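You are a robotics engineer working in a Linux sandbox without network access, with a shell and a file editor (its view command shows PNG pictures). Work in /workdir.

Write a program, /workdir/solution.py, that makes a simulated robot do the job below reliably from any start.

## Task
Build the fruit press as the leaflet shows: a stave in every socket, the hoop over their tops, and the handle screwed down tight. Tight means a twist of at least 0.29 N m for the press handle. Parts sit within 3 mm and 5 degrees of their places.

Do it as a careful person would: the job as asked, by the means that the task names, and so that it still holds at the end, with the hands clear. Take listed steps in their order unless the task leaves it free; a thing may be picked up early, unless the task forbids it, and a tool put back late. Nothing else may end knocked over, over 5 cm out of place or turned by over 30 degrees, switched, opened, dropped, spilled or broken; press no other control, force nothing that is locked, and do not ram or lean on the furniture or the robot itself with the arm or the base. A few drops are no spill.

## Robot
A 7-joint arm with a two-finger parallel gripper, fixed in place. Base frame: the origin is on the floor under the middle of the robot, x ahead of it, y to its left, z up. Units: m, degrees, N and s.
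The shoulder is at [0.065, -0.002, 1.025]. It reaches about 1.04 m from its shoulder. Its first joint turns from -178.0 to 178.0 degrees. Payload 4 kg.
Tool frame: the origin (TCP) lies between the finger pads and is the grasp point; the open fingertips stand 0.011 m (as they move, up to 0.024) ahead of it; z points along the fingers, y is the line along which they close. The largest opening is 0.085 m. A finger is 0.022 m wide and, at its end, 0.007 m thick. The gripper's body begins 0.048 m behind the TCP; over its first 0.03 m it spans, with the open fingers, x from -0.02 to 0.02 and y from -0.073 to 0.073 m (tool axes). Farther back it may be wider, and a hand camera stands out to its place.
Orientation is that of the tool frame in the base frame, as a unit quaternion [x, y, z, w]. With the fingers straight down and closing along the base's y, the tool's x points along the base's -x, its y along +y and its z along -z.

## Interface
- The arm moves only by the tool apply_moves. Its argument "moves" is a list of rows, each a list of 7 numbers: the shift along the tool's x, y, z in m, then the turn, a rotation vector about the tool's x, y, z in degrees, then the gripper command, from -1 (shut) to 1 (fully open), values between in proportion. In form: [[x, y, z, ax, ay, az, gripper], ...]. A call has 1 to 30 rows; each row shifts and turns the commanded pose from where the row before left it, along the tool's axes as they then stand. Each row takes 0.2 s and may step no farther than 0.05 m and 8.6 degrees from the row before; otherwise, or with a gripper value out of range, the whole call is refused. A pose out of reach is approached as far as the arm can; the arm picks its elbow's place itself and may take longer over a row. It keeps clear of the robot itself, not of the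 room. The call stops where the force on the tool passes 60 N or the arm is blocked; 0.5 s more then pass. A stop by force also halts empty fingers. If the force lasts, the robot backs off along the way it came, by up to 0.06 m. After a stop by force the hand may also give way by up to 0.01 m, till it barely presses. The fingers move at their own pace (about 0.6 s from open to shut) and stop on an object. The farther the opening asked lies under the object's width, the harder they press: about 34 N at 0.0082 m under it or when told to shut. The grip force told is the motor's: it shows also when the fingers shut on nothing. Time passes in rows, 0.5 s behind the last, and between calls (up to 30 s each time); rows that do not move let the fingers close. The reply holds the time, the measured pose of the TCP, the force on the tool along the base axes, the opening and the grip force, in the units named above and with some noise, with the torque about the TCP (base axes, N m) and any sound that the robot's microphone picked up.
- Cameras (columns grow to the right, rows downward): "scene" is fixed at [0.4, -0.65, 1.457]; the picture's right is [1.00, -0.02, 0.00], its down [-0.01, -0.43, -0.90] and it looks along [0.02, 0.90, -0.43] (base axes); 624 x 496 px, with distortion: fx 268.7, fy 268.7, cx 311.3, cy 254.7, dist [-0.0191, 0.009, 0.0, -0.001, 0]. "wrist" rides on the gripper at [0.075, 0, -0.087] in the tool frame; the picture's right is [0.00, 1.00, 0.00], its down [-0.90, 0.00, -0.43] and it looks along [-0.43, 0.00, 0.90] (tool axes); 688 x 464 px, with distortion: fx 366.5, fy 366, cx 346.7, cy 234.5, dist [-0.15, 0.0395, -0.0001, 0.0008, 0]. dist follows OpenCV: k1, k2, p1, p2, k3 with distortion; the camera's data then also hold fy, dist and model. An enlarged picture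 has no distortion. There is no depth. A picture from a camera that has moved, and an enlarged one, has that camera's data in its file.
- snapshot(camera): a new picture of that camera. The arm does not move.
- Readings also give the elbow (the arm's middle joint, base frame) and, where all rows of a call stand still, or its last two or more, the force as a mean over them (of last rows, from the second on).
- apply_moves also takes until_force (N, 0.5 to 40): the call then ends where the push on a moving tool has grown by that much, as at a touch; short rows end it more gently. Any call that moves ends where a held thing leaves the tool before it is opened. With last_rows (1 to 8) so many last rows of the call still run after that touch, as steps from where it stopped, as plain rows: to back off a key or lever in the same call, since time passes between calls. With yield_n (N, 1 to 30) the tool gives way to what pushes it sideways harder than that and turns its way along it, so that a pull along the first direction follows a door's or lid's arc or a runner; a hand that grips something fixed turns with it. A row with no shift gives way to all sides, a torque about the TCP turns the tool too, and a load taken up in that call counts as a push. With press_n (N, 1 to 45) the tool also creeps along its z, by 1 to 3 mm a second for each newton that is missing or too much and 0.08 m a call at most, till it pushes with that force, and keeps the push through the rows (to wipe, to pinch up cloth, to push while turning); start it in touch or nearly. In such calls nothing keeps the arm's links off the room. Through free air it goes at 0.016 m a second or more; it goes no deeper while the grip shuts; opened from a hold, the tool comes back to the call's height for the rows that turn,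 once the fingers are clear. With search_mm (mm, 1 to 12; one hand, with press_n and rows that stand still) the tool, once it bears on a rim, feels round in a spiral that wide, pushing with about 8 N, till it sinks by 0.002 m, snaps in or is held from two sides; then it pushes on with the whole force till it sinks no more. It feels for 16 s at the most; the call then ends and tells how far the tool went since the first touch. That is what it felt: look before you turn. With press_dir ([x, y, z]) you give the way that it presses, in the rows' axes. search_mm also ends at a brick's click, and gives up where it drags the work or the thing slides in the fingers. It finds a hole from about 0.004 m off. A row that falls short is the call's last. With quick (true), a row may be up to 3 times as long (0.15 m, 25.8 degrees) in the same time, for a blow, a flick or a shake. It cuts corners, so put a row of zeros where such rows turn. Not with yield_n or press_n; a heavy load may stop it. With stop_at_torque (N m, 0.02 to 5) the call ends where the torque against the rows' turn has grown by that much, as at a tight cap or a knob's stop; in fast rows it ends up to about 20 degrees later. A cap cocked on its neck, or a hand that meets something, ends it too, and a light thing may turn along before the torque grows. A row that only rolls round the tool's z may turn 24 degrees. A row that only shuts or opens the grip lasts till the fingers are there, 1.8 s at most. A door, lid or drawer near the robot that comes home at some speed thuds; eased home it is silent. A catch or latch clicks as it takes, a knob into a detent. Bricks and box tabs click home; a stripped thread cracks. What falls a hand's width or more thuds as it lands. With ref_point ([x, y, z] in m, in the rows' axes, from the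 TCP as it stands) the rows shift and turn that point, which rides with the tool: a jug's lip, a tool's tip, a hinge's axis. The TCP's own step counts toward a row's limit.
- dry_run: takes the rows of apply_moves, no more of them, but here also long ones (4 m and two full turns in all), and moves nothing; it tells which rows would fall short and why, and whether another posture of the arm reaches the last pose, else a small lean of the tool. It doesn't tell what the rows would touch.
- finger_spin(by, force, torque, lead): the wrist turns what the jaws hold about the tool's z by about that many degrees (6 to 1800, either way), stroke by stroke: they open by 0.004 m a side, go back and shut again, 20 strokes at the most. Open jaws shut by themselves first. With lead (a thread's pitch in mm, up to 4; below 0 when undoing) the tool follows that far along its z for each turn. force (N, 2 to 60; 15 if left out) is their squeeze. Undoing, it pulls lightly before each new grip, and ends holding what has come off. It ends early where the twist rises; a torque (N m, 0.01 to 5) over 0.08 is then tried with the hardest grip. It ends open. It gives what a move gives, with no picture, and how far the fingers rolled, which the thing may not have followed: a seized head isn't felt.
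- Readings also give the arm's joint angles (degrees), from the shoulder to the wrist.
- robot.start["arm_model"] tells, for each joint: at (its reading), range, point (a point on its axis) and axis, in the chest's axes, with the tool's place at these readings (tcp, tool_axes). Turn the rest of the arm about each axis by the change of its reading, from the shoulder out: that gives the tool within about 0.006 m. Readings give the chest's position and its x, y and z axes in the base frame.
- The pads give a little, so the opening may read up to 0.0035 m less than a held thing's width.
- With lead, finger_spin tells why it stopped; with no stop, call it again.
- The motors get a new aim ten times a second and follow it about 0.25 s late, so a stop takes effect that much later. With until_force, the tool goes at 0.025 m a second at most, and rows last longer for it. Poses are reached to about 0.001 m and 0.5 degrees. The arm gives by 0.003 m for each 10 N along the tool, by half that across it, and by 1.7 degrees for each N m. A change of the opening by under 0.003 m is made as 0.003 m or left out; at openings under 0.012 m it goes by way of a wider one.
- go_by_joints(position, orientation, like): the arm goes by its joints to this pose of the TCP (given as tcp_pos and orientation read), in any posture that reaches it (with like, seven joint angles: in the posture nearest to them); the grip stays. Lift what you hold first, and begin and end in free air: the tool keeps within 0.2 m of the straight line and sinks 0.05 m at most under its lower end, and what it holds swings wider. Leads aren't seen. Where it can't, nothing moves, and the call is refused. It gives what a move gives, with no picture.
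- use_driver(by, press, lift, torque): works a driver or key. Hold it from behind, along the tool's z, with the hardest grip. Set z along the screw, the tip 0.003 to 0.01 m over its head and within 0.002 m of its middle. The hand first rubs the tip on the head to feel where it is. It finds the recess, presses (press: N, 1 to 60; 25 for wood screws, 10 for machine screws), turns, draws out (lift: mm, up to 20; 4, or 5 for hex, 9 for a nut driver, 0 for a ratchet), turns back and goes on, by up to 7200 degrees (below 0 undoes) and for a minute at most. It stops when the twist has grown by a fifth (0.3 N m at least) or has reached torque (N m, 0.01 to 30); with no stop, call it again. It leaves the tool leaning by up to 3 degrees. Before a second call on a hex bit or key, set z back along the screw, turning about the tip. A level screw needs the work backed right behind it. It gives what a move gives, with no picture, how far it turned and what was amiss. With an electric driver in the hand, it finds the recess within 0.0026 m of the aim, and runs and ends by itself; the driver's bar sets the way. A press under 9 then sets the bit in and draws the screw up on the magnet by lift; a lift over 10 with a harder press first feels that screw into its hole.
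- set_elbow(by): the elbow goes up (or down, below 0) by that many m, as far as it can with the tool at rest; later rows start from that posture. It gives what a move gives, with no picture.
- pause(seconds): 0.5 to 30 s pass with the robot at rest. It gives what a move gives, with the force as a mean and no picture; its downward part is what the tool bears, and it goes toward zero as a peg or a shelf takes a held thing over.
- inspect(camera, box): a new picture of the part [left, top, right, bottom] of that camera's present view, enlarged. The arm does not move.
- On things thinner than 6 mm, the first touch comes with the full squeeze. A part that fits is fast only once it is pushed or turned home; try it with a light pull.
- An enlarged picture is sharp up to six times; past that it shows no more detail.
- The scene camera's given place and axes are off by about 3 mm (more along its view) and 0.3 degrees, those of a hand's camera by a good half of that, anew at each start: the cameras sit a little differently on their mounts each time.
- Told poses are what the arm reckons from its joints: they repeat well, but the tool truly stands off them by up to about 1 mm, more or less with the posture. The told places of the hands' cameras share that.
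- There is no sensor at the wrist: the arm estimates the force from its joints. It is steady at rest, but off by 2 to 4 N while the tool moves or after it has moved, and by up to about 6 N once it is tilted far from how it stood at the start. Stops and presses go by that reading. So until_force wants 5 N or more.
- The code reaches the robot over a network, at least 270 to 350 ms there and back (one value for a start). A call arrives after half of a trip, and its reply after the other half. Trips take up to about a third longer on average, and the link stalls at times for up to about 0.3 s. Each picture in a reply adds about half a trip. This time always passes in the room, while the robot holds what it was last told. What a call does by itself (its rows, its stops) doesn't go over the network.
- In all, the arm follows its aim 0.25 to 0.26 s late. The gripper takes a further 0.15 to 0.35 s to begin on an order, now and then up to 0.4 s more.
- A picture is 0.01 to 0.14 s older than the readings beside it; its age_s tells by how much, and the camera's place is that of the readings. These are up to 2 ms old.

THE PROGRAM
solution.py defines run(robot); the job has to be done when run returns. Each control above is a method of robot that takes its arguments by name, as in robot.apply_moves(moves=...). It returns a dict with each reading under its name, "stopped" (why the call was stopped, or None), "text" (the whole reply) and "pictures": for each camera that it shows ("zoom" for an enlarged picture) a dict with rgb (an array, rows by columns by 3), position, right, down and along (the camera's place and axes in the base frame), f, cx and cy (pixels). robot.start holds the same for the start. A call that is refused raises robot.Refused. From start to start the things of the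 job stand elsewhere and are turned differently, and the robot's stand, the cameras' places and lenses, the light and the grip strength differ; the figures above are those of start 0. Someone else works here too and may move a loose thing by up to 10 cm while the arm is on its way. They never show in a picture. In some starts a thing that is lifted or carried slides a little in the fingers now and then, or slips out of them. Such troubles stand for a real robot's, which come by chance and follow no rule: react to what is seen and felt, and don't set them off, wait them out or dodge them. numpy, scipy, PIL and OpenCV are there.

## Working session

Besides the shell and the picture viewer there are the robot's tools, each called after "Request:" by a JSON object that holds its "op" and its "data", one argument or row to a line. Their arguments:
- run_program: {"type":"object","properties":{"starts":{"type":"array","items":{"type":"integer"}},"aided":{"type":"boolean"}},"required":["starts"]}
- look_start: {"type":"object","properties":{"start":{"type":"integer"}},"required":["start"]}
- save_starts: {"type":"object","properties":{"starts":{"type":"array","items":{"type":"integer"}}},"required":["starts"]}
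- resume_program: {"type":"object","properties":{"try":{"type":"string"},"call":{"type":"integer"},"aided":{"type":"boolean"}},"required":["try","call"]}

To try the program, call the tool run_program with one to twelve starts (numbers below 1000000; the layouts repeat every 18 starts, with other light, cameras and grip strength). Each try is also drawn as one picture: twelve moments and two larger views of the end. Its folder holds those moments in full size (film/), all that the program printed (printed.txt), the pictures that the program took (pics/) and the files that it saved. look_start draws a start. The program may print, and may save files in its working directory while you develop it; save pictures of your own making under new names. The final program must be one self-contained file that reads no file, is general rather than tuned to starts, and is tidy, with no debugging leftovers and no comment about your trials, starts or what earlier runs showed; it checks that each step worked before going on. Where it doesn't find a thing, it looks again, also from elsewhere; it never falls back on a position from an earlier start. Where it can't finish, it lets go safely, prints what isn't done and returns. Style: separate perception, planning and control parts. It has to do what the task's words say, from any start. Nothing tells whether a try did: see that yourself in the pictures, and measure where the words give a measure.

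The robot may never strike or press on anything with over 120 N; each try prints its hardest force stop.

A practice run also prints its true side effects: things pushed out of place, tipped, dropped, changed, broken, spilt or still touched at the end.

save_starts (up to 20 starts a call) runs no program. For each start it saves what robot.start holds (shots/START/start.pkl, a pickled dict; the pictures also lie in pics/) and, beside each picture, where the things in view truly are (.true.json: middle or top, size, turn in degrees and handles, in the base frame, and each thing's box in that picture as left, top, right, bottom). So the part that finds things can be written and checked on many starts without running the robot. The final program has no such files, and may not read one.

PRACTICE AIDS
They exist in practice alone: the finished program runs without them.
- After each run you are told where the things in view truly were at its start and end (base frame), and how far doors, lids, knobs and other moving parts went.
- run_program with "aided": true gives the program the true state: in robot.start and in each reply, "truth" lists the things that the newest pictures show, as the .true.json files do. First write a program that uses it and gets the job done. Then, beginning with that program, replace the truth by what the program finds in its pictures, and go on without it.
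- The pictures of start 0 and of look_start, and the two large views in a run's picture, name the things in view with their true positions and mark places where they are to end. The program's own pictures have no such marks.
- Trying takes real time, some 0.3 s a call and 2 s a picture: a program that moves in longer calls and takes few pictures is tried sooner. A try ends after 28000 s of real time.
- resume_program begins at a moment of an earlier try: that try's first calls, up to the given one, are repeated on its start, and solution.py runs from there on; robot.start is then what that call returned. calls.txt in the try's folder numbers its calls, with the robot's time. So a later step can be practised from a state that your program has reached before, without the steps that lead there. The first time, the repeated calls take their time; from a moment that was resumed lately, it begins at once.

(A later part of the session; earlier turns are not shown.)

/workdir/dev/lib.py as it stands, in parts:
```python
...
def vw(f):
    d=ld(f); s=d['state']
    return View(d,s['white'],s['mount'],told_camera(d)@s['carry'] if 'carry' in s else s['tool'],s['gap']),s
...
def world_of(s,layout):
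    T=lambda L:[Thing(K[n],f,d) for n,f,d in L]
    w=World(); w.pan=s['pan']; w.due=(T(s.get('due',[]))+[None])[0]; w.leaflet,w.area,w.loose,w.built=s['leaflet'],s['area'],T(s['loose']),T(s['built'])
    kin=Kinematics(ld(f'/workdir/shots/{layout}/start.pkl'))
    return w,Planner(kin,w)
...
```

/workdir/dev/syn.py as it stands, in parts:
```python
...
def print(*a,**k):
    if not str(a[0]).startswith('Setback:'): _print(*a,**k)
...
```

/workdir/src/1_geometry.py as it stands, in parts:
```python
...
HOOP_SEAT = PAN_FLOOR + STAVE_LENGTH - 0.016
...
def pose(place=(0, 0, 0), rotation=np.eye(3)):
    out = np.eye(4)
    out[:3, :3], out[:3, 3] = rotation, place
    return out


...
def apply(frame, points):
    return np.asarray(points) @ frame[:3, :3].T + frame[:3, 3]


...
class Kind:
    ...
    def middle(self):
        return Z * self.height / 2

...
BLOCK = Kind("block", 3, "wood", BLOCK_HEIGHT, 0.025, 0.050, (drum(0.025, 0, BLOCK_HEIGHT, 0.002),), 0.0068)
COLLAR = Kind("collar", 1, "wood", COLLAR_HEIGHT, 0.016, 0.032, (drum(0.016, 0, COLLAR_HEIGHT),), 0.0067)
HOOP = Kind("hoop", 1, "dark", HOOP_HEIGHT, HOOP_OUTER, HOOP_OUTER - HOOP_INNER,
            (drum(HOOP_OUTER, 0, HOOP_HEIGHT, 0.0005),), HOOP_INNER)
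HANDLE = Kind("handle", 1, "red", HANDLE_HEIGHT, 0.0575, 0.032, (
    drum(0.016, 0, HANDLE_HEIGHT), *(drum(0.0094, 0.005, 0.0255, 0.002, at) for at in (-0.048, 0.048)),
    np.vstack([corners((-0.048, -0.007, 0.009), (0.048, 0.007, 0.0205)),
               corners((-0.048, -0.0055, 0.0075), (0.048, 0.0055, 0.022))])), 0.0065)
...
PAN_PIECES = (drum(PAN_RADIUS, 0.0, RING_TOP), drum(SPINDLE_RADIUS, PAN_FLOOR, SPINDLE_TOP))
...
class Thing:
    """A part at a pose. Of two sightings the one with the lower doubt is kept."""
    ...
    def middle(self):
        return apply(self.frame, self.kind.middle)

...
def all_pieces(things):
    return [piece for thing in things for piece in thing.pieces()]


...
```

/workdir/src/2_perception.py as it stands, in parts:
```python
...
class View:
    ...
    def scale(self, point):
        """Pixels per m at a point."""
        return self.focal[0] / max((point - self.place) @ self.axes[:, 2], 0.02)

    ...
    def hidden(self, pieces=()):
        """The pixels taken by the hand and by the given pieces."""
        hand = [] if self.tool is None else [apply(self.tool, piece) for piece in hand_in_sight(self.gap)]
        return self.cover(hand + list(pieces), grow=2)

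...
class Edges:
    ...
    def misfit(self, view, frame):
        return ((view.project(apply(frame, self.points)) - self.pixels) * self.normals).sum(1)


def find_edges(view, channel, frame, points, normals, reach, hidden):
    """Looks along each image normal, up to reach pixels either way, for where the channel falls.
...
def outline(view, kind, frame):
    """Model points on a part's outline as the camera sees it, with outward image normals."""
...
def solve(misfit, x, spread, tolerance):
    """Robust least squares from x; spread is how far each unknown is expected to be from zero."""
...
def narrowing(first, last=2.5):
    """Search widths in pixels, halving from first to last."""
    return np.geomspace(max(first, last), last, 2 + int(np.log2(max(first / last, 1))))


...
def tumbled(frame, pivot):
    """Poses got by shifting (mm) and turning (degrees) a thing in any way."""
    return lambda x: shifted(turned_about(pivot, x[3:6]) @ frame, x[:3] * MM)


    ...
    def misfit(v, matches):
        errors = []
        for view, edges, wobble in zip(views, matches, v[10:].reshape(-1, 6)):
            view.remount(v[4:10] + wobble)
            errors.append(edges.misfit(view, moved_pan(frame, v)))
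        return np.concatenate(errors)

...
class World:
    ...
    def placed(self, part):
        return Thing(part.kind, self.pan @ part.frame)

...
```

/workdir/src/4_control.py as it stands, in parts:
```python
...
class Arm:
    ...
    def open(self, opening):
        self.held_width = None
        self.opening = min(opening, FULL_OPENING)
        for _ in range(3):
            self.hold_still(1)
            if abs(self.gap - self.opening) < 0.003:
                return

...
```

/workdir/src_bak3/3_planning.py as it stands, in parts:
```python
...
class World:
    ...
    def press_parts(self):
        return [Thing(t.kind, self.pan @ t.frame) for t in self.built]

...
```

View /workdir/pics/m.png

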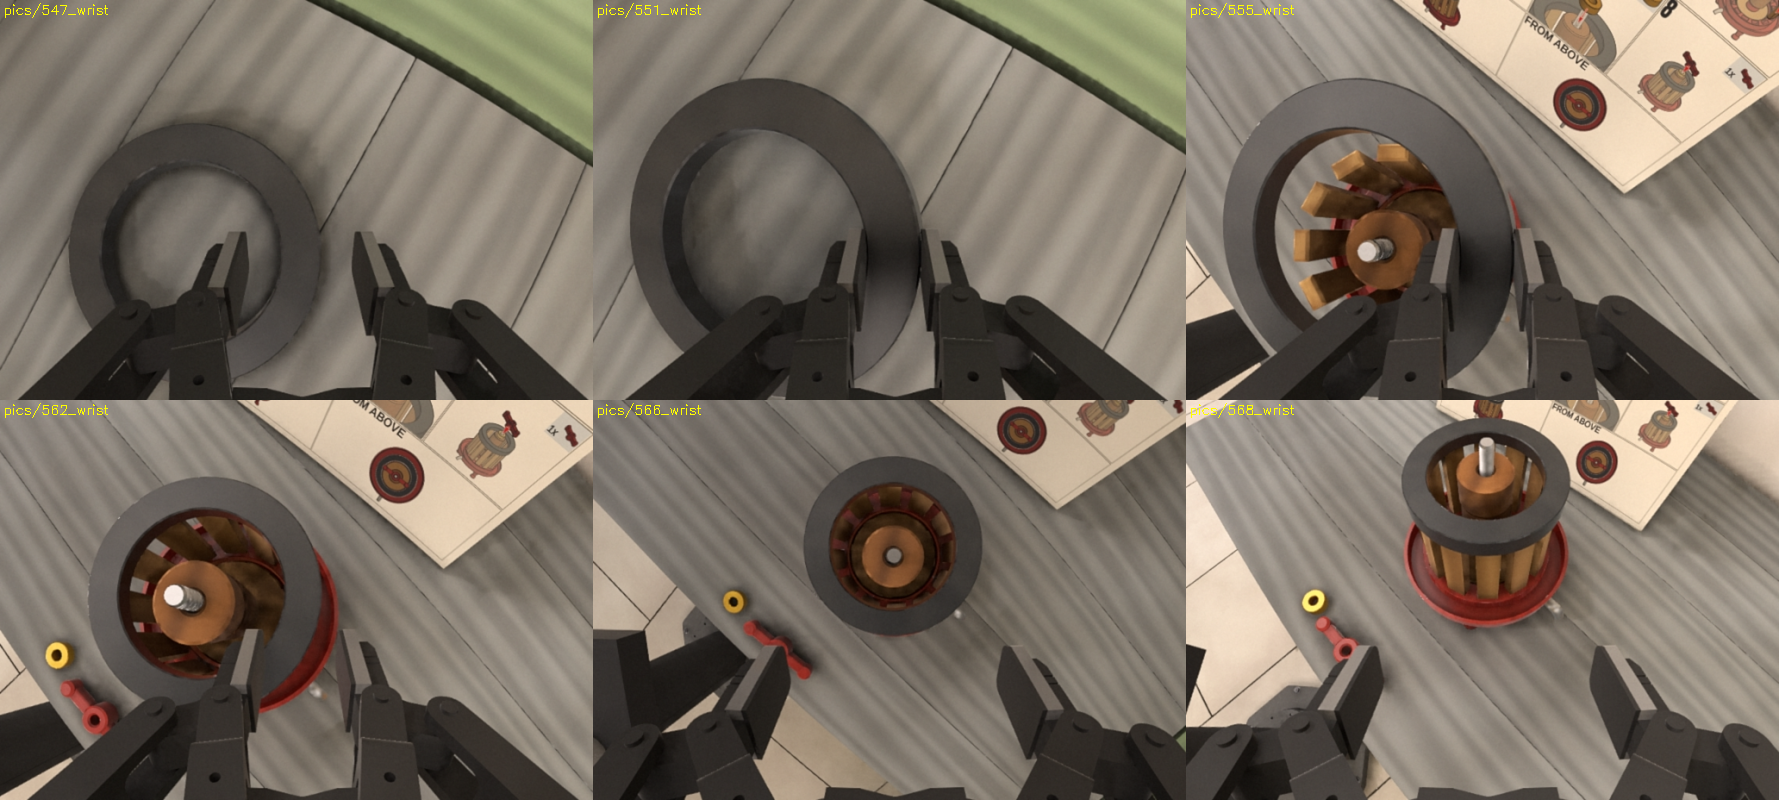

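```bash
cd /workdir && cat > dev/h1.py <<'EOF'
exec(open('/workdir/dev/lib.py').read())
import os
def hoop_fit(views,w,play=0.009,chan=None):
    seat=w.placed(Thing(HOOP,pose(Z*HOOP_SEAT)))
    pose_of=tumbled(seat.frame,seat.middle); x=np.zeros(6)
    hid=[v.hidden([apply(w.pan,PAN_PIECES[1])]+all_pieces(t for t in w.press_parts() if t.kind in(COLLAR,HANDLE) or (t.kind is BLOCK and t.middle[2]>seat.middle[2]-0.01))) for v in views]
    for reach in narrowing(play*views[0].scale(seat.middle),1.5):
        E=[find_edges(v,chan,pose_of(x),*outline(v,HOOP,pose_of(x)),reach,h) for v,h in zip(views,hid)]
        mis=lambda y:np.concatenate([e.misfit(v,pose_of(y)) for e,v in zip(E,views)])
        x=solve(mis,x,(5,5,0.3,0.3,0.3,0.01),(reach+1)/2)
    return x,np.sum(abs(mis(x))<1.2)/max(30,sum(e.sought for e in E))
if __name__=='__main__':
  for r in sorted(glob.glob('/workdir/runs/03[18]_start*')):
    fs=sorted(glob.glob(r+'/[0-9]*.pkl')); out=[]
    prev=None
    for f in fs[-140:]:
        d=pickle.load(open(f,'rb')); s=d['state']
        if s and prev and prev['held'] and prev['held'][0][0]=='hoop' and not s['held']: conf=f
        prev=s
    for f in (conf,fs[-1]):
        v,s=vw(f); w,_=world_of(s,int(r.split('start')[1])%18)
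        x,sh=hoop_fit([v],w); out.append(f"{os.path.basename(f)} {x[:5].round(1)} {sh:.2f}")
    print(r[-13:],*out)
EOF
python3 dev/h1.py; sed -n '/def _grasps\|def grasp/,/def drag\|def _top_points/p' src/3_planning.py | head -120; grep -n "def " src/3_planning.py
```

```text
s/031_start72 0617.pkl [ 1.7 -0.2  0.2  0.   0.1] 0.86 0714.pkl [ 1.5 -1.9 -0.2 -0.2  0. ] 0.86
s/031_start73 0517.pkl [ 1.4  1.5  0.1 -0.   0.1] 0.92 0619.pkl [ 1.1 -0.3 -0.2 -0.  -0. ] 0.89
s/031_start78 0549.pkl [ 0.8  1.3 -0.1 -0.  -0.1] 0.96 0646.pkl [ 0.6 -1.3 -0.1 -0.   0. ] 0.89
s/031_start79 0519.pkl [ 0.8 -1.3  0.1  0.  -0. ] 0.93 0613.pkl [ 0.5 -1.7 -0.   0.1 -0. ] 0.89
s/031_start80 0615.pkl [-0.5  1.  -0.3  0.   0. ] 0.91 0741.pkl [-0.5 -0.4  0.   0.2  0.1] 0.93
s/031_start81 0572.pkl [-0.6  0.2 -0.1  0.  -0.1] 0.92 0674.pkl [-1.2 -1.8 -0.2 -0.  -0.1] 0.93
s/031_start82 0482.pkl [ 1.9  1.  -0.1  0.1 -0. ] 0.92 0579.pkl [ 0.6 -0.2 -0.   0.   0. ] 0.91
s/031_start83 0560.pkl [-0.8 -0.9 -0.1  0.1  0. ] 0.95 0657.pkl [-0.4 -2.7  0.   0.1  0.1] 0.87
s/031_start84 0558.pkl [ 1.1  2.  -0.   0.1 -0. ] 0.90 0655.pkl [ 1.2  0.5 -0.1 -0.   0.1] 0.93
s/031_start85 0519.pkl [-1.3 -0.  -0.1 -0.1  0.1] 0.92 0615.pkl [-1.3 -1.3 -0.1 -0.   0.1] 0.95
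s/031_start86 0554.pkl [ 1.6  0.6 -0.1 -0.   0. ] 0.96 0644.pkl [ 2.4  1.5 -0.  -0.1  0.1] 0.87
s/031_start89 0709.pkl [ 2.3 -0.  -0.1  0.  -0. ] 0.95 0813.pkl [ 0.  -1.8 -0.1  0.1  0. ] 0.92
038_start1016 0519.pkl [-2.3  0.8 -0.2  0.  -0. ] 0.91 0615.pkl [-1.8 -0.7 -0.1  0.1 -0.1] 0.88
038_start1019 0576.pkl [-1.4  0.1 -0.1 -0.   0. ] 0.92 0670.pkl [-0.6 -2.2 -0.2 -0.1 -0. ] 0.95
038_start1023 0548.pkl [-1.6 -0.1  0.3  0.1 -0. ] 0.91 0654.pkl [ 0.1 -0.9  0.2  0.3  0.2] 0.90
038_start1038 0494.pkl [-1.1  1.2 -0.1  0.  -0. ] 0.94 0599.pkl [-0.6 -1.  -0.   0.   0. ] 0.92
038_start1047 0507.pkl [ 0.4 -0.4 -0.1  0.   0. ] 0.94 0614.pkl [ 0.1 -1.7 -0.1  0.   0. ] 0.92
038_start1058 0564.pkl [ 0.6 -1.1 -0.  -0.  -0. ] 0.94 0671.pkl [ 1.3 -0.3 -0.1 -0.1  0. ] 0.89
038_start1062 0548.pkl [-0.2  0.4 -0.1 -0.1  0. ] 0.90 0642.pkl [0.2 0.5 0.  0.1 0.1] 0.89
038_start1069 0564.pkl [ 0.9 -2.  -0.1  0.1  0. ] 0.86 0668.pkl [ 0.9 -2.2 -0.1 -0.   0. ] 0.86
038_start1071 0620.pkl [-0.4 -0.2  0.1 -0.1  0. ] 0.91 0787.pkl [-1.  -1.9 -0.2 -0.1 -0. ] 0.91
038_start1101 0620.pkl [-0.4 -0.2  0.1 -0.1  0. ] 0.91 1107.pkl [-0.8  1.  -0.1 -0.  -0. ] 0.81
038_start1114 0510.pkl [-0.4  1.8 -0.2  0.1 -0. ] 0.94 0623.pkl [-1.4  0.4  0.   0.1  0. ] 0.91
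038_start1119 0493.pkl [ 0.  -0.4 -0.2  0.  -0.1] 0.92 0587.pkl [-1.1  0.5 -0.2 -0.1  0. ] 0.92
    def grasp(self, thing, tilts, q, obstacles=None):
        """How to take a loose part, with a hold that lets it be put down; tilts maps the hand's tilts to costs."""
        kind, options = thing.kind, []
        top, askew = np.vstack(thing.pieces())[:, 2].max(), self.world.askew(thing)
        for rest in HANDLE_LIES if kind is HANDLE else kind.rests:
            sample = Thing(kind, resting(kind, rest, np.zeros(3), 0.0))
            motion = thing.frame @ inverse(sample.frame)
            for tool, opening, cost in self._grasps(sample, tilts) if lean(motion) < (110 if askew else 20) else ():
                tool = motion @ tool
                across = tool[:3, 1]
                if abs(across[2]) < 0.72 and tool[2, 2] < -0.3:
                    up = unit(Z - across * across[2]) * (top - tool[2, 3] + 0.059)
                    options.append(Approach(descent(tool, up), opening, cost + 3 * across[2] ** 2))
        return self.choose(options, q, obstacles or Obstacles(self.world, but=thing), least=0.0015)

    def _grasps(self, thing, tilts):
        """Tool poses, openings and costs for a part that rests at the origin."""
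        kind, middle = thing.kind, thing.middle
        if kind is STAVE and abs(thing.frame[2, 2]) > 0.7:
            for heading in bearing(thing.frame[:3, 0]) + np.array([0, 180]):
                yield pinch(middle, heading, 0, STAVE_THICK, STAVE_LENGTH - 0.017), 0.036, 0.0
        elif kind is STAVE:
            width = STAVE_WIDTH if abs(thing.frame[2, 1]) > 0.7 else STAVE_THICK
            for end, (tilt, cost), back, play in itertools.product(
                    (1, -1), tilts.items(), (0.022, 0.010, 0.034, 0.048, 0.058), (0.014, 0.008)):
                along = thing.frame[:3, 2] * end
                yield (pinch(middle - along * back, bearing(along), tilt, width, 0.002), width + play,
                       cost + 40 * abs(back - 0.022) + 80 * (0.014 - play))
        elif kind is HOOP:
            for heading, (tilt, cost), side in itertools.product(self.HEADINGS, tilts.items(), (90, -90)):
                wall = middle + direction(heading + side) * (HOOP_OUTER + HOOP_INNER) / 2
                yield pinch(wall, heading, tilt, kind.grip_width, 0.003), kind.grip_width + 0.022, cost
        elif kind is HANDLE and abs(thing.frame[2, 2]) < 0.7:
            for heading, (tilt, cost) in itertools.product((0, 180), tilts.items()):
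                yield pinch(middle, heading, tilt, kind.height, 0.019), kind.height + 0.02, cost
        else:
            floor = {PLATE: 0.016, BLOCK: 0.014, COLLAR: 0.002, HANDLE: 0.005}[kind]
            headings = (0, 180, -22, 22, 158, -158) if kind is HANDLE else self.HEADINGS
            for heading, (tilt, cost), play in itertools.product(headings, tilts.items(), (0.018, 0.010)):
                yield (pinch(middle, heading, tilt, kind.grip_width, floor), kind.grip_width + play,
                       cost + 60 * (0.018 - play) + (4.0 if kind is HANDLE and heading % 180 else 0.0))

    def usable_tilts(self, seat, rise, tilts, q):
        """Those of the tilts with which the hand can also bring a round part down to its seat, with their costs.

        A tilt that leaves the part no room to turn a little between the pads costs more.
        """
        def usable(tilt):
            tool, _, _ = next(self._grasps(Thing(seat.kind, pose()), {tilt: 0.0}))
            return self.placement(Thing(seat.kind, inverse(tool)), seat.frame, Z * rise, self.HEADINGS, q)

        return {tilt: tilt / 40 + (0.0 if usable(tilt - 5) else 0.6) for tilt in tilts if usable(tilt)}

    def way_out(self, held, tool, q):
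        """Poses by which a part that was just gripped gets clear: straight up, or first out from under something."""
        obstacles, load = Obstacles(self.world), part_solids(held.kind, held.frame)
        solids = load + hand_solids(held.kind.grip_width)
        needed = min(obstacles.room(tool, solids), 0) - 0.002
        ways = []
        for aside in [0 * X] + [direction(a) * far + Z * 0.004 for far in (0.03, 0.07) for a in range(0, 360, 30)]:
            corner = shifted(tool, aside)
            tops = [shifted(corner, Z * up) for up in (0.04, 0.08, 0.12, 0.15)]
            top = next((at for at in tops if obstacles.room(at, load) > 0.01), tops[-1])
            way = between(tool, corner, 5) + between(corner, top, 12)
            ways.append([corner, top] if aside.any() else [top])
            if self.kin.follow(q, way) and all(obstacles.room(at, solids) > needed for at in way):
                return ways[-1]
        return ways[0]

    def drag(self, thing, q):
8:    def __init__(self, start):
19:    def chain(self, q):
28:    def postures(self, tool):
46:    def follow(self, q, tools):
57:    def strain(q):
64:    def effort(a, b):
72:    def __init__(self, world, but=None):
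84:    def room(self, tool, solids):
94:    def headroom(self, tool, solids):
99:    def forearm_room(self, elbow, wrist):
105:def solid_vertices(solids):
119:    def entry(self):
123:    def tool(self):
127:def descent(tool, offset):
131:def retreat(tool):
136:def pinch(point, heading, tilt, width, floor):
143:def poke(point, heading, tilt):
154:    def __init__(self, kinematics, world):
158:    def allowed(self, q):
162:    def order_of_work(self):
176:    def choose(self, options, q, obstacles, load=(), least=0.002, useful=None, ample=0.012):
203:    def is_clear(self, tool, opening):
207:    def viewpoint(self, target, distance, q, gap, held=None, headings=None, wanted_slant=0):
221:    def fetch(self, kind, tilts, q):
241:    def grasp(self, thing, tilts, q, obstacles=None):
256:    def _grasps(self, thing, tilts):
283:    def usable_tilts(self, seat, rise, tilts, q):
288:        def usable(tilt):
294:    def way_out(self, held, tool, q):
310:    def drag(self, thing, q):
331:        def useful(option):
337:    def pan_pull(self):
344:    def spindle_grasp(self, q):
352:    def _top_points(thing):
362:    def placement(self, held, seat, offset, yaws, q, opening=None):
378:    def free_spots(self, near, wanted, count=10):
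397:    def standing_place(self, held, q):
410:    def can_leave(self, plan):
413:    def handier_place(self, held, tilts, q, gap):
421:        def options(rests):
428:        def useful(plan):
440:    def any_place(self, held, q, gap):
452:    def route(self, q, goal, solids, carrying=False):
489:    def _room_at(self, obstacles, q, solids):
494:    def _leg_clear(self, obstacles, a, b, room_a, room_b, solids):
506:def shortest_path(lengths):
```

```bash
cd /workdir && sed -n '68,220p;337,378p' src/3_planning.py; grep -n "#DEV" src/5_job.py | cut -c1-200; cat dev/mk.sh
```

```text
class Obstacles:
    """Everything that the hand has to keep clear of, as points."""
    AMPLE = 0.04

    def __init__(self, world, but=None):
        self.table, self.leaflet = world.table, world.leaflet
        things = [t for t in world.loose if t is not but] + world.press_parts()
        clouds = [apply(world.pan, skin(None))] + [apply(t.frame, skin(t.kind)) for t in things]
        if world.leaflet is not None:
            half = LEAFLET_WIDTH / 2 + 0.02
            sheet = [(u * LEAFLET_DEPTH - 0.015, y, u * (LEAFLET_HEIGHT + 0.015))
                     for u in np.linspace(0, 1, 20) for y in np.linspace(-half, half, 28)]
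            clouds.append(apply(world.leaflet, sheet))
        self.points = np.vstack(clouds)
        self.tall = self.points[self.points[:, 2] > self.table + 0.12]

    def room(self, tool, solids):
        """The least distance from solids that ride with the tool to any thing."""
        if self.leaflet is not None:
            if apply(inverse(self.leaflet) @ tool, [[0, 0, -0.31], [0.05, 0, -0.1]])[:, 0].max() > LEAFLET_DEPTH:
                return -1.0
        extent = solid_vertices(solids)[0]
        local = (self.points - tool[:3, 3]) @ tool[:3, :3]
        local = local[((local > extent.min(0) - self.AMPLE) & (local < extent.max(0) + self.AMPLE)).all(1)]
        return min([self.AMPLE] + [solid.distance(local).min() for solid in solids if len(local)])

    def headroom(self, tool, solids):
        """The height of the solids over the table."""
        vertices, margins = solid_vertices(solids)
        return (vertices @ tool[2, :3] - margins).min() + tool[2, 3] - self.table

    def forearm_room(self, elbow, wrist):
        along = np.clip((self.tall - elbow) @ (wrist - elbow) / np.sum((wrist - elbow) ** 2), 0, 1)
        return np.linalg.norm(self.tall - elbow - np.outer(along, wrist - elbow), axis=1).min() - 0.06


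@lru_cache(maxsize=64)
def solid_vertices(solids):
    vertices = [solid.vertices() for solid in solids]
    return np.vstack(vertices), np.concatenate([np.full(len(v), s.margin) for v, s in zip(vertices, solids)])


@dataclass(eq=False)
class Approach:
    """Tool poses that lead in straight lines from an entry in free air to the work; q is the entry's posture."""
    way: list
    opening: float
    cost: float
    q: np.ndarray = None

    @property
    def entry(self):
        return self.way[0]

    @property
    def tool(self):
        return self.way[-1]


def descent(tool, offset):
    return [shifted(tool, offset * share) for share in (1, 0.7, 0.3, 0)]


def retreat(tool):
    """Where the hand goes when it has let go of something on the table."""
    return shifted(tool @ pose(-Z * 0.04), Z * 0.04)


def pinch(point, heading, tilt, width, floor):
    """The tool pose whose pads meet over point, with the fingers' lowest corner at the height floor."""
    axes, inset = attitude(heading, tilt), 0.010
    rise = inset * np.cos(np.radians(tilt)) + PAD_HALF_WIDTH * abs(np.sin(np.radians(tilt)))
    return pose(np.array([point[0], point[1], floor + rise]) - axes[:, 2] * (fingertip(width) - inset), axes)


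def poke(point, heading, tilt):
    """The tool pose whose shut fingers bear on point, flat or with their lower edge."""
    return pose(point, attitude(heading, tilt)) @ pose((PAD_HALF_WIDTH * np.sign(tilt), 0, -fingertip(0.0)))


class Planner:
    """Chooses grasps, places, viewpoints and the ways between them."""
    HEADINGS = np.arange(-180, 180, 15.0)
    ANY_TILT = {tilt: abs(tilt) / 40 for tilt in (0, 15, -15, 30, -30, 45, 60, 70)}
    TILT_TO_TURN_OVER = {-45: 0.0}

    def __init__(self, kinematics, world):
        self.kin, self.world = kinematics, world
        self.barred = []

    def allowed(self, q):
        """Whether a posture is unlike all those that the arm has lately failed to get to."""
        return all(self.kin.effort(q, other) > 0.12 for other in self.barred)

    def order_of_work(self):
        """The parts in the pan's frame, in the leaflet's order; each half of the staves from its far end on."""
        parts = [Thing(PLATE, pose(Z * PAN_FLOOR))]
        parts += [Thing(BLOCK, pose(Z * (PAN_FLOOR + PLATE_HEIGHT + i * BLOCK_HEIGHT))) for i in range(BLOCK.count)]
        stock = np.mean([t.middle for t in self.world.of_kind(STAVE)] or [self.kin.shoulder], 0)
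        source = (stock + self.kin.shoulder) / 2
        for half in ([9, 10, 11, 0, 1, 2], [3, 4, 5, 6, 7, 8]):
            ends = [np.linalg.norm(apply(self.world.pan, socket_pose(i)[:3, 3]) - source) for i in half]
            parts += [Thing(STAVE, socket_pose(i)) for i in (half if ends[0] > ends[-1] else half[::-1])]
        return parts + [Thing(HOOP, pose(Z * HOOP_SEAT)), Thing(COLLAR, pose(Z * (HANDLE_SEAT - COLLAR_HEIGHT))),
                        Thing(HANDLE, pose(Z * (HANDLE_SEAT + THREAD_LENGTH - THREAD_PITCH / 2)))]

    # ---- choosing among tool poses

    def choose(self, options, q, obstacles, load=(), least=0.002, useful=None, ample=0.012):
        """The cheapest of the Approaches that is within reach, clear by least, and useful; or None.

        Less than ample room round the hand adds to the cost.
        """
        ranked = []
        for option in options:
            for start in filter(self.allowed, self.kin.postures(option.entry)):
                track = self.kin.follow(start, option.way)
                if track:
                    total = option.cost + self.kin.effort(q, start) + max(map(self.kin.strain, track))
                    ranked.append(Approach(option.way, option.opening, total, start))
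        best = None
        for option in sorted(ranked, key=lambda each: each.cost):
            if best is not None and option.cost >= best.cost:
                break
            hand = hand_solids(option.opening)
            if obstacles.headroom(option.tool, hand[8:]) < 0.003 or obstacles.headroom(option.tool, hand[:8:4]) < 0:
                continue
            room = min(obstacles.room(tool, hand) for tool in option.way)
            if room < least or (load and obstacles.room(option.entry, load) < 0.002):
                continue
            option.cost += 3 * max(1 - room / ample, 0) ** 2
            if (best is None or option.cost < best.cost) and (useful is None or useful(option)):
                best = option
        return best

    def is_clear(self, tool, opening):
        """Whether the hand is well clear of all things at a pose and with an opening."""
        return Obstacles(self.world).room(tool, hand_solids(opening)) > 0.015

    def viewpoint(self, target, distance, q, gap, held=None, headings=None, wanted_slant=0):
        """A pose from which the hand camera sees target, past what is held, at about that distance and slant."""
        options = []
        for heading in self.HEADINGS if headings is None else headings:
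            for slant, far in itertools.product(range(wanted_slant - 10, 60, 10), (1.0, 0.85, 0.7)):
                axes = attitude(heading, slant + (7 if held else 17))
                camera = target - attitude(heading, slant)[:, 2] * distance * far
                aside = 0 if headings is None else abs(heading - headings[0]) / 30
                options.append(Approach([pose(camera - axes @ CAMERA_PLACE, axes)], gap,
                                        ((slant - wanted_slant) / 25) ** 2 + 4 * (1 - far) + aside))
        return self.choose(options, q, Obstacles(self.world), part_solids(held.kind, held.frame) if held else (), 0.025)

    # ---- grasps

    def pan_pull(self):
        """The shift that brings the pan's farthest socket within reach of the upright hand; None if it is so."""
        wrist = self.world.pan[:3, 3] + Z * (RING_TOP + STAVE_LENGTH + 0.01 + self.kin.hand) - self.kin.shoulder
        beyond = np.hypot(*wrist[:2]) + SOCKET_CIRCLE - np.sqrt((self.kin.upper + self.kin.fore) ** 2 - wrist[2] ** 2)
        beyond += FURTHER  #DEV
        return -unit(wrist * [1, 1, 0]) * min(beyond + 0.012, 0.04) if beyond > 0.005 else None

    def spindle_grasp(self, q):
        """How to take the bare spindle low down, from the side."""
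        tools = [pinch(self.world.pan[:3, 3], heading, tilt, 2 * SPINDLE_RADIUS, self.world.table + RING_TOP + 0.008)
                 for heading in self.HEADINGS for tilt in (45, 55)]
        return self.choose([Approach(descent(tool, -0.07 * tool[:3, 2]), 0.04, 0.0) for tool in tools], q,
                           Obstacles(self.world))

    @staticmethod
    def _top_points(thing):
        if thing.kind is HOOP:
            return apply(thing.frame, circle((HOOP_INNER + HOOP_OUTER) / 2, HOOP_HEIGHT, 8))
        if thing.kind is STAVE:
            half = abs(thing.frame[2, :2]) @ [STAVE_WIDTH, STAVE_THICK] / 2
            return [thing.middle + thing.frame[:3, 2] * s + Z * half for s in (0, 0.03, -0.03, 0.055, -0.055)]
        return [np.r_[thing.middle[:2], apply(thing.frame, skin(thing.kind))[:, 2].max()]]

    # ---- places

    def placement(self, held, seat, offset, yaws, q, opening=None):
        """How to bring a held part onto its seat from that offset, turned by any of the yaws.

        A stave may lean toward the robot within its socket's play, which brings the far sockets within reach.
        """
        foot = seat[:3, 3]
        hinge = unit(np.cross(Z, self.kin.shoulder - foot))
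        leans = ((0, 0), (0, 3), (1, 5), (2, 6), (2.5, 8)) if held.kind is STAVE else ((0, 0),)
        options = []
        for yaw, (seated, hovering) in itertools.product(yaws, leans):
            tool = seat @ pose(rotation=turn(Z * yaw)) @ inverse(held.frame)
            entry = shifted(turned_about(foot, hinge * hovering) @ tool, seat[:3, :3] @ offset)
            way = [entry] + descent(turned_about(foot, hinge * seated) @ tool, offset * Z)[1:]
            options.append(Approach(way, opening or held.kind.grip_width + 0.012, 0.7 * seated + 0.03 * hovering))
        return self.choose(options, q, Obstacles(self.world), part_solids(held.kind, held.frame))

    def free_spots(self, near, wanted, count=10):
38:                log("refused", q)  #DEV
49:            log("  split", self.arm.q, q)  #DEV
65:        show("look", view, things, hidden)  #DEV
133:        log("mount", self.eyes.mount, "pan", P(self.world.pan), "leaflet", None if self.world.leaflet is None else P(self.world.leaflet), "white", self.eyes.white)  #DEV
134:        for view in closes:  #DEV
135:            log("  view", P(fit_pan(view, self.world.pan, spread=(5, 5, 5, 2))[0]))  #DEV
147:        log("examine", (point * 1000).round(), [k.name for k in self.world.missing()])  #DEV
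149:        log("  missing", [k.name for k in self.world.missing()])  #DEV
159:        show("lie", views[-1], world.of_kind(HANDLE))  #DEV
176:        log("loose", [(t.kind.name, t.middle[:2].round(3).tolist()) for t in self.world.loose])  #DEV
182:        log("  pan", (pan - guess)[:3, 3] * 1000, round(wrap(bearing(pan[:3, 0]) - bearing(guess[:3, 0])), 2), round(share, 2), count)  #DEV
193:            show("pan", view, (), None, world.pan)  #DEV
213:        pads, d = Z * (fingertip(self.arm.gap) - 0.01), frame @ inverse(self.held.frame)  #DEV
214:        log("  hold", (apply(d, pads) - pads) * 1000, turn_vector(d[:3, :3]), round(share, 2))  #DEV
215:        show("hold", view, [Thing(self.held.kind, view.tool @ frame)], None, self.world.pan)  #DEV
248:        log("  seen", (seen.middle - thing.middle) * 1000, turn_vector(seen.frame[:3, :3] @ thing.frame[:3, :3].T)[2].round(1), round(share, 2), presence(view, seen, hidden))  #DEV
249:        show("seen", view, [seen], hidden)  #DEV
256:            log("  rivals", rivals, Obstacles(self.world).room(way[-1], hand_solids(plan.opening)))  #DEV
263:        log("take", kind.name, (thing.middle * 1000).round(), "tilt", round(180 - lean(plan.tool)), "q", plan.q.round(), "cost", round(plan.cost, 1))  #DEV
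282:        log("drag", thing.kind.name, (thing.middle * 1000).round(), ((plan.tool - plan.entry)[:3, 3] * 1000).round(), "tilt", round(180 - lean(plan.tool)))  #DEV
294:        log("put", P(thing.frame), "q", plan.q.round(), "cost", round(plan.cost, 1))  #DEV
313:        log("aside", P(self.in_hand().frame))  #DEV
327:            log("bring", self.held.kind.name, "q", plan.q.round(), "cost", round(plan.cost, 1))  #DEV
354:        log("  down", P(inverse(seat) @ self.in_hand().frame), self.arm.force)  #DEV
363:        seat = shifted(seat, SPOIL())  #DEV
369:            log("  felt", P(inverse(seat) @ self.in_hand().frame), (self.in_hand().frame - seat)[:3, 3] * 1000, self.arm.force)  #DEV
374:            log("  eased", (self.arm.aim - self.arm.tool)[:3, 3] * 1000, self.arm.force)  #DEV
384:        seat = shifted(seat, SPOIL())  #DEV
403:        log("  confirm", round(share, 2))  #DEV
404:        show("after", view, [seat])  #DEV
420:        log("pulled", gripped, pull * 1000, (arm.tool - plan.tool)[:3, 3] * 1000, arm.force)  #DEV
480:        log("  started", P(inverse(seat) @ self.in_hand().frame), self.arm.force)  #DEV
498:        show("handle", view, world.press_parts()[-1:])  #DEV
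530:            log("  stroke", round(turned), tight, P(frame), arm.force, (arm.aim - arm.tool)[:3, 3] * 1000, arm.q)  #DEV
546:            show("final", view, world.press_parts()[-3:])  #DEV
547:            log("final", np.array([world.share_seen([view], part) for part in world.built]))  #DEV
582:                mark(self, f"{len(self.world.built):02d}")  #DEV
587:                log("SETBACK", trouble if isinstance(trouble, Setback) else __import__("traceback").format_exc())  #DEV
588:                mark(self, f"setback{_S['n']}")  #DEV
#!/bin/bash
cd /workdir; cat src/[0-9]_*.py dev/hooks.py dev/$1.py > solution.py; python3 -c "import solution"; python3 dev/names.py
```

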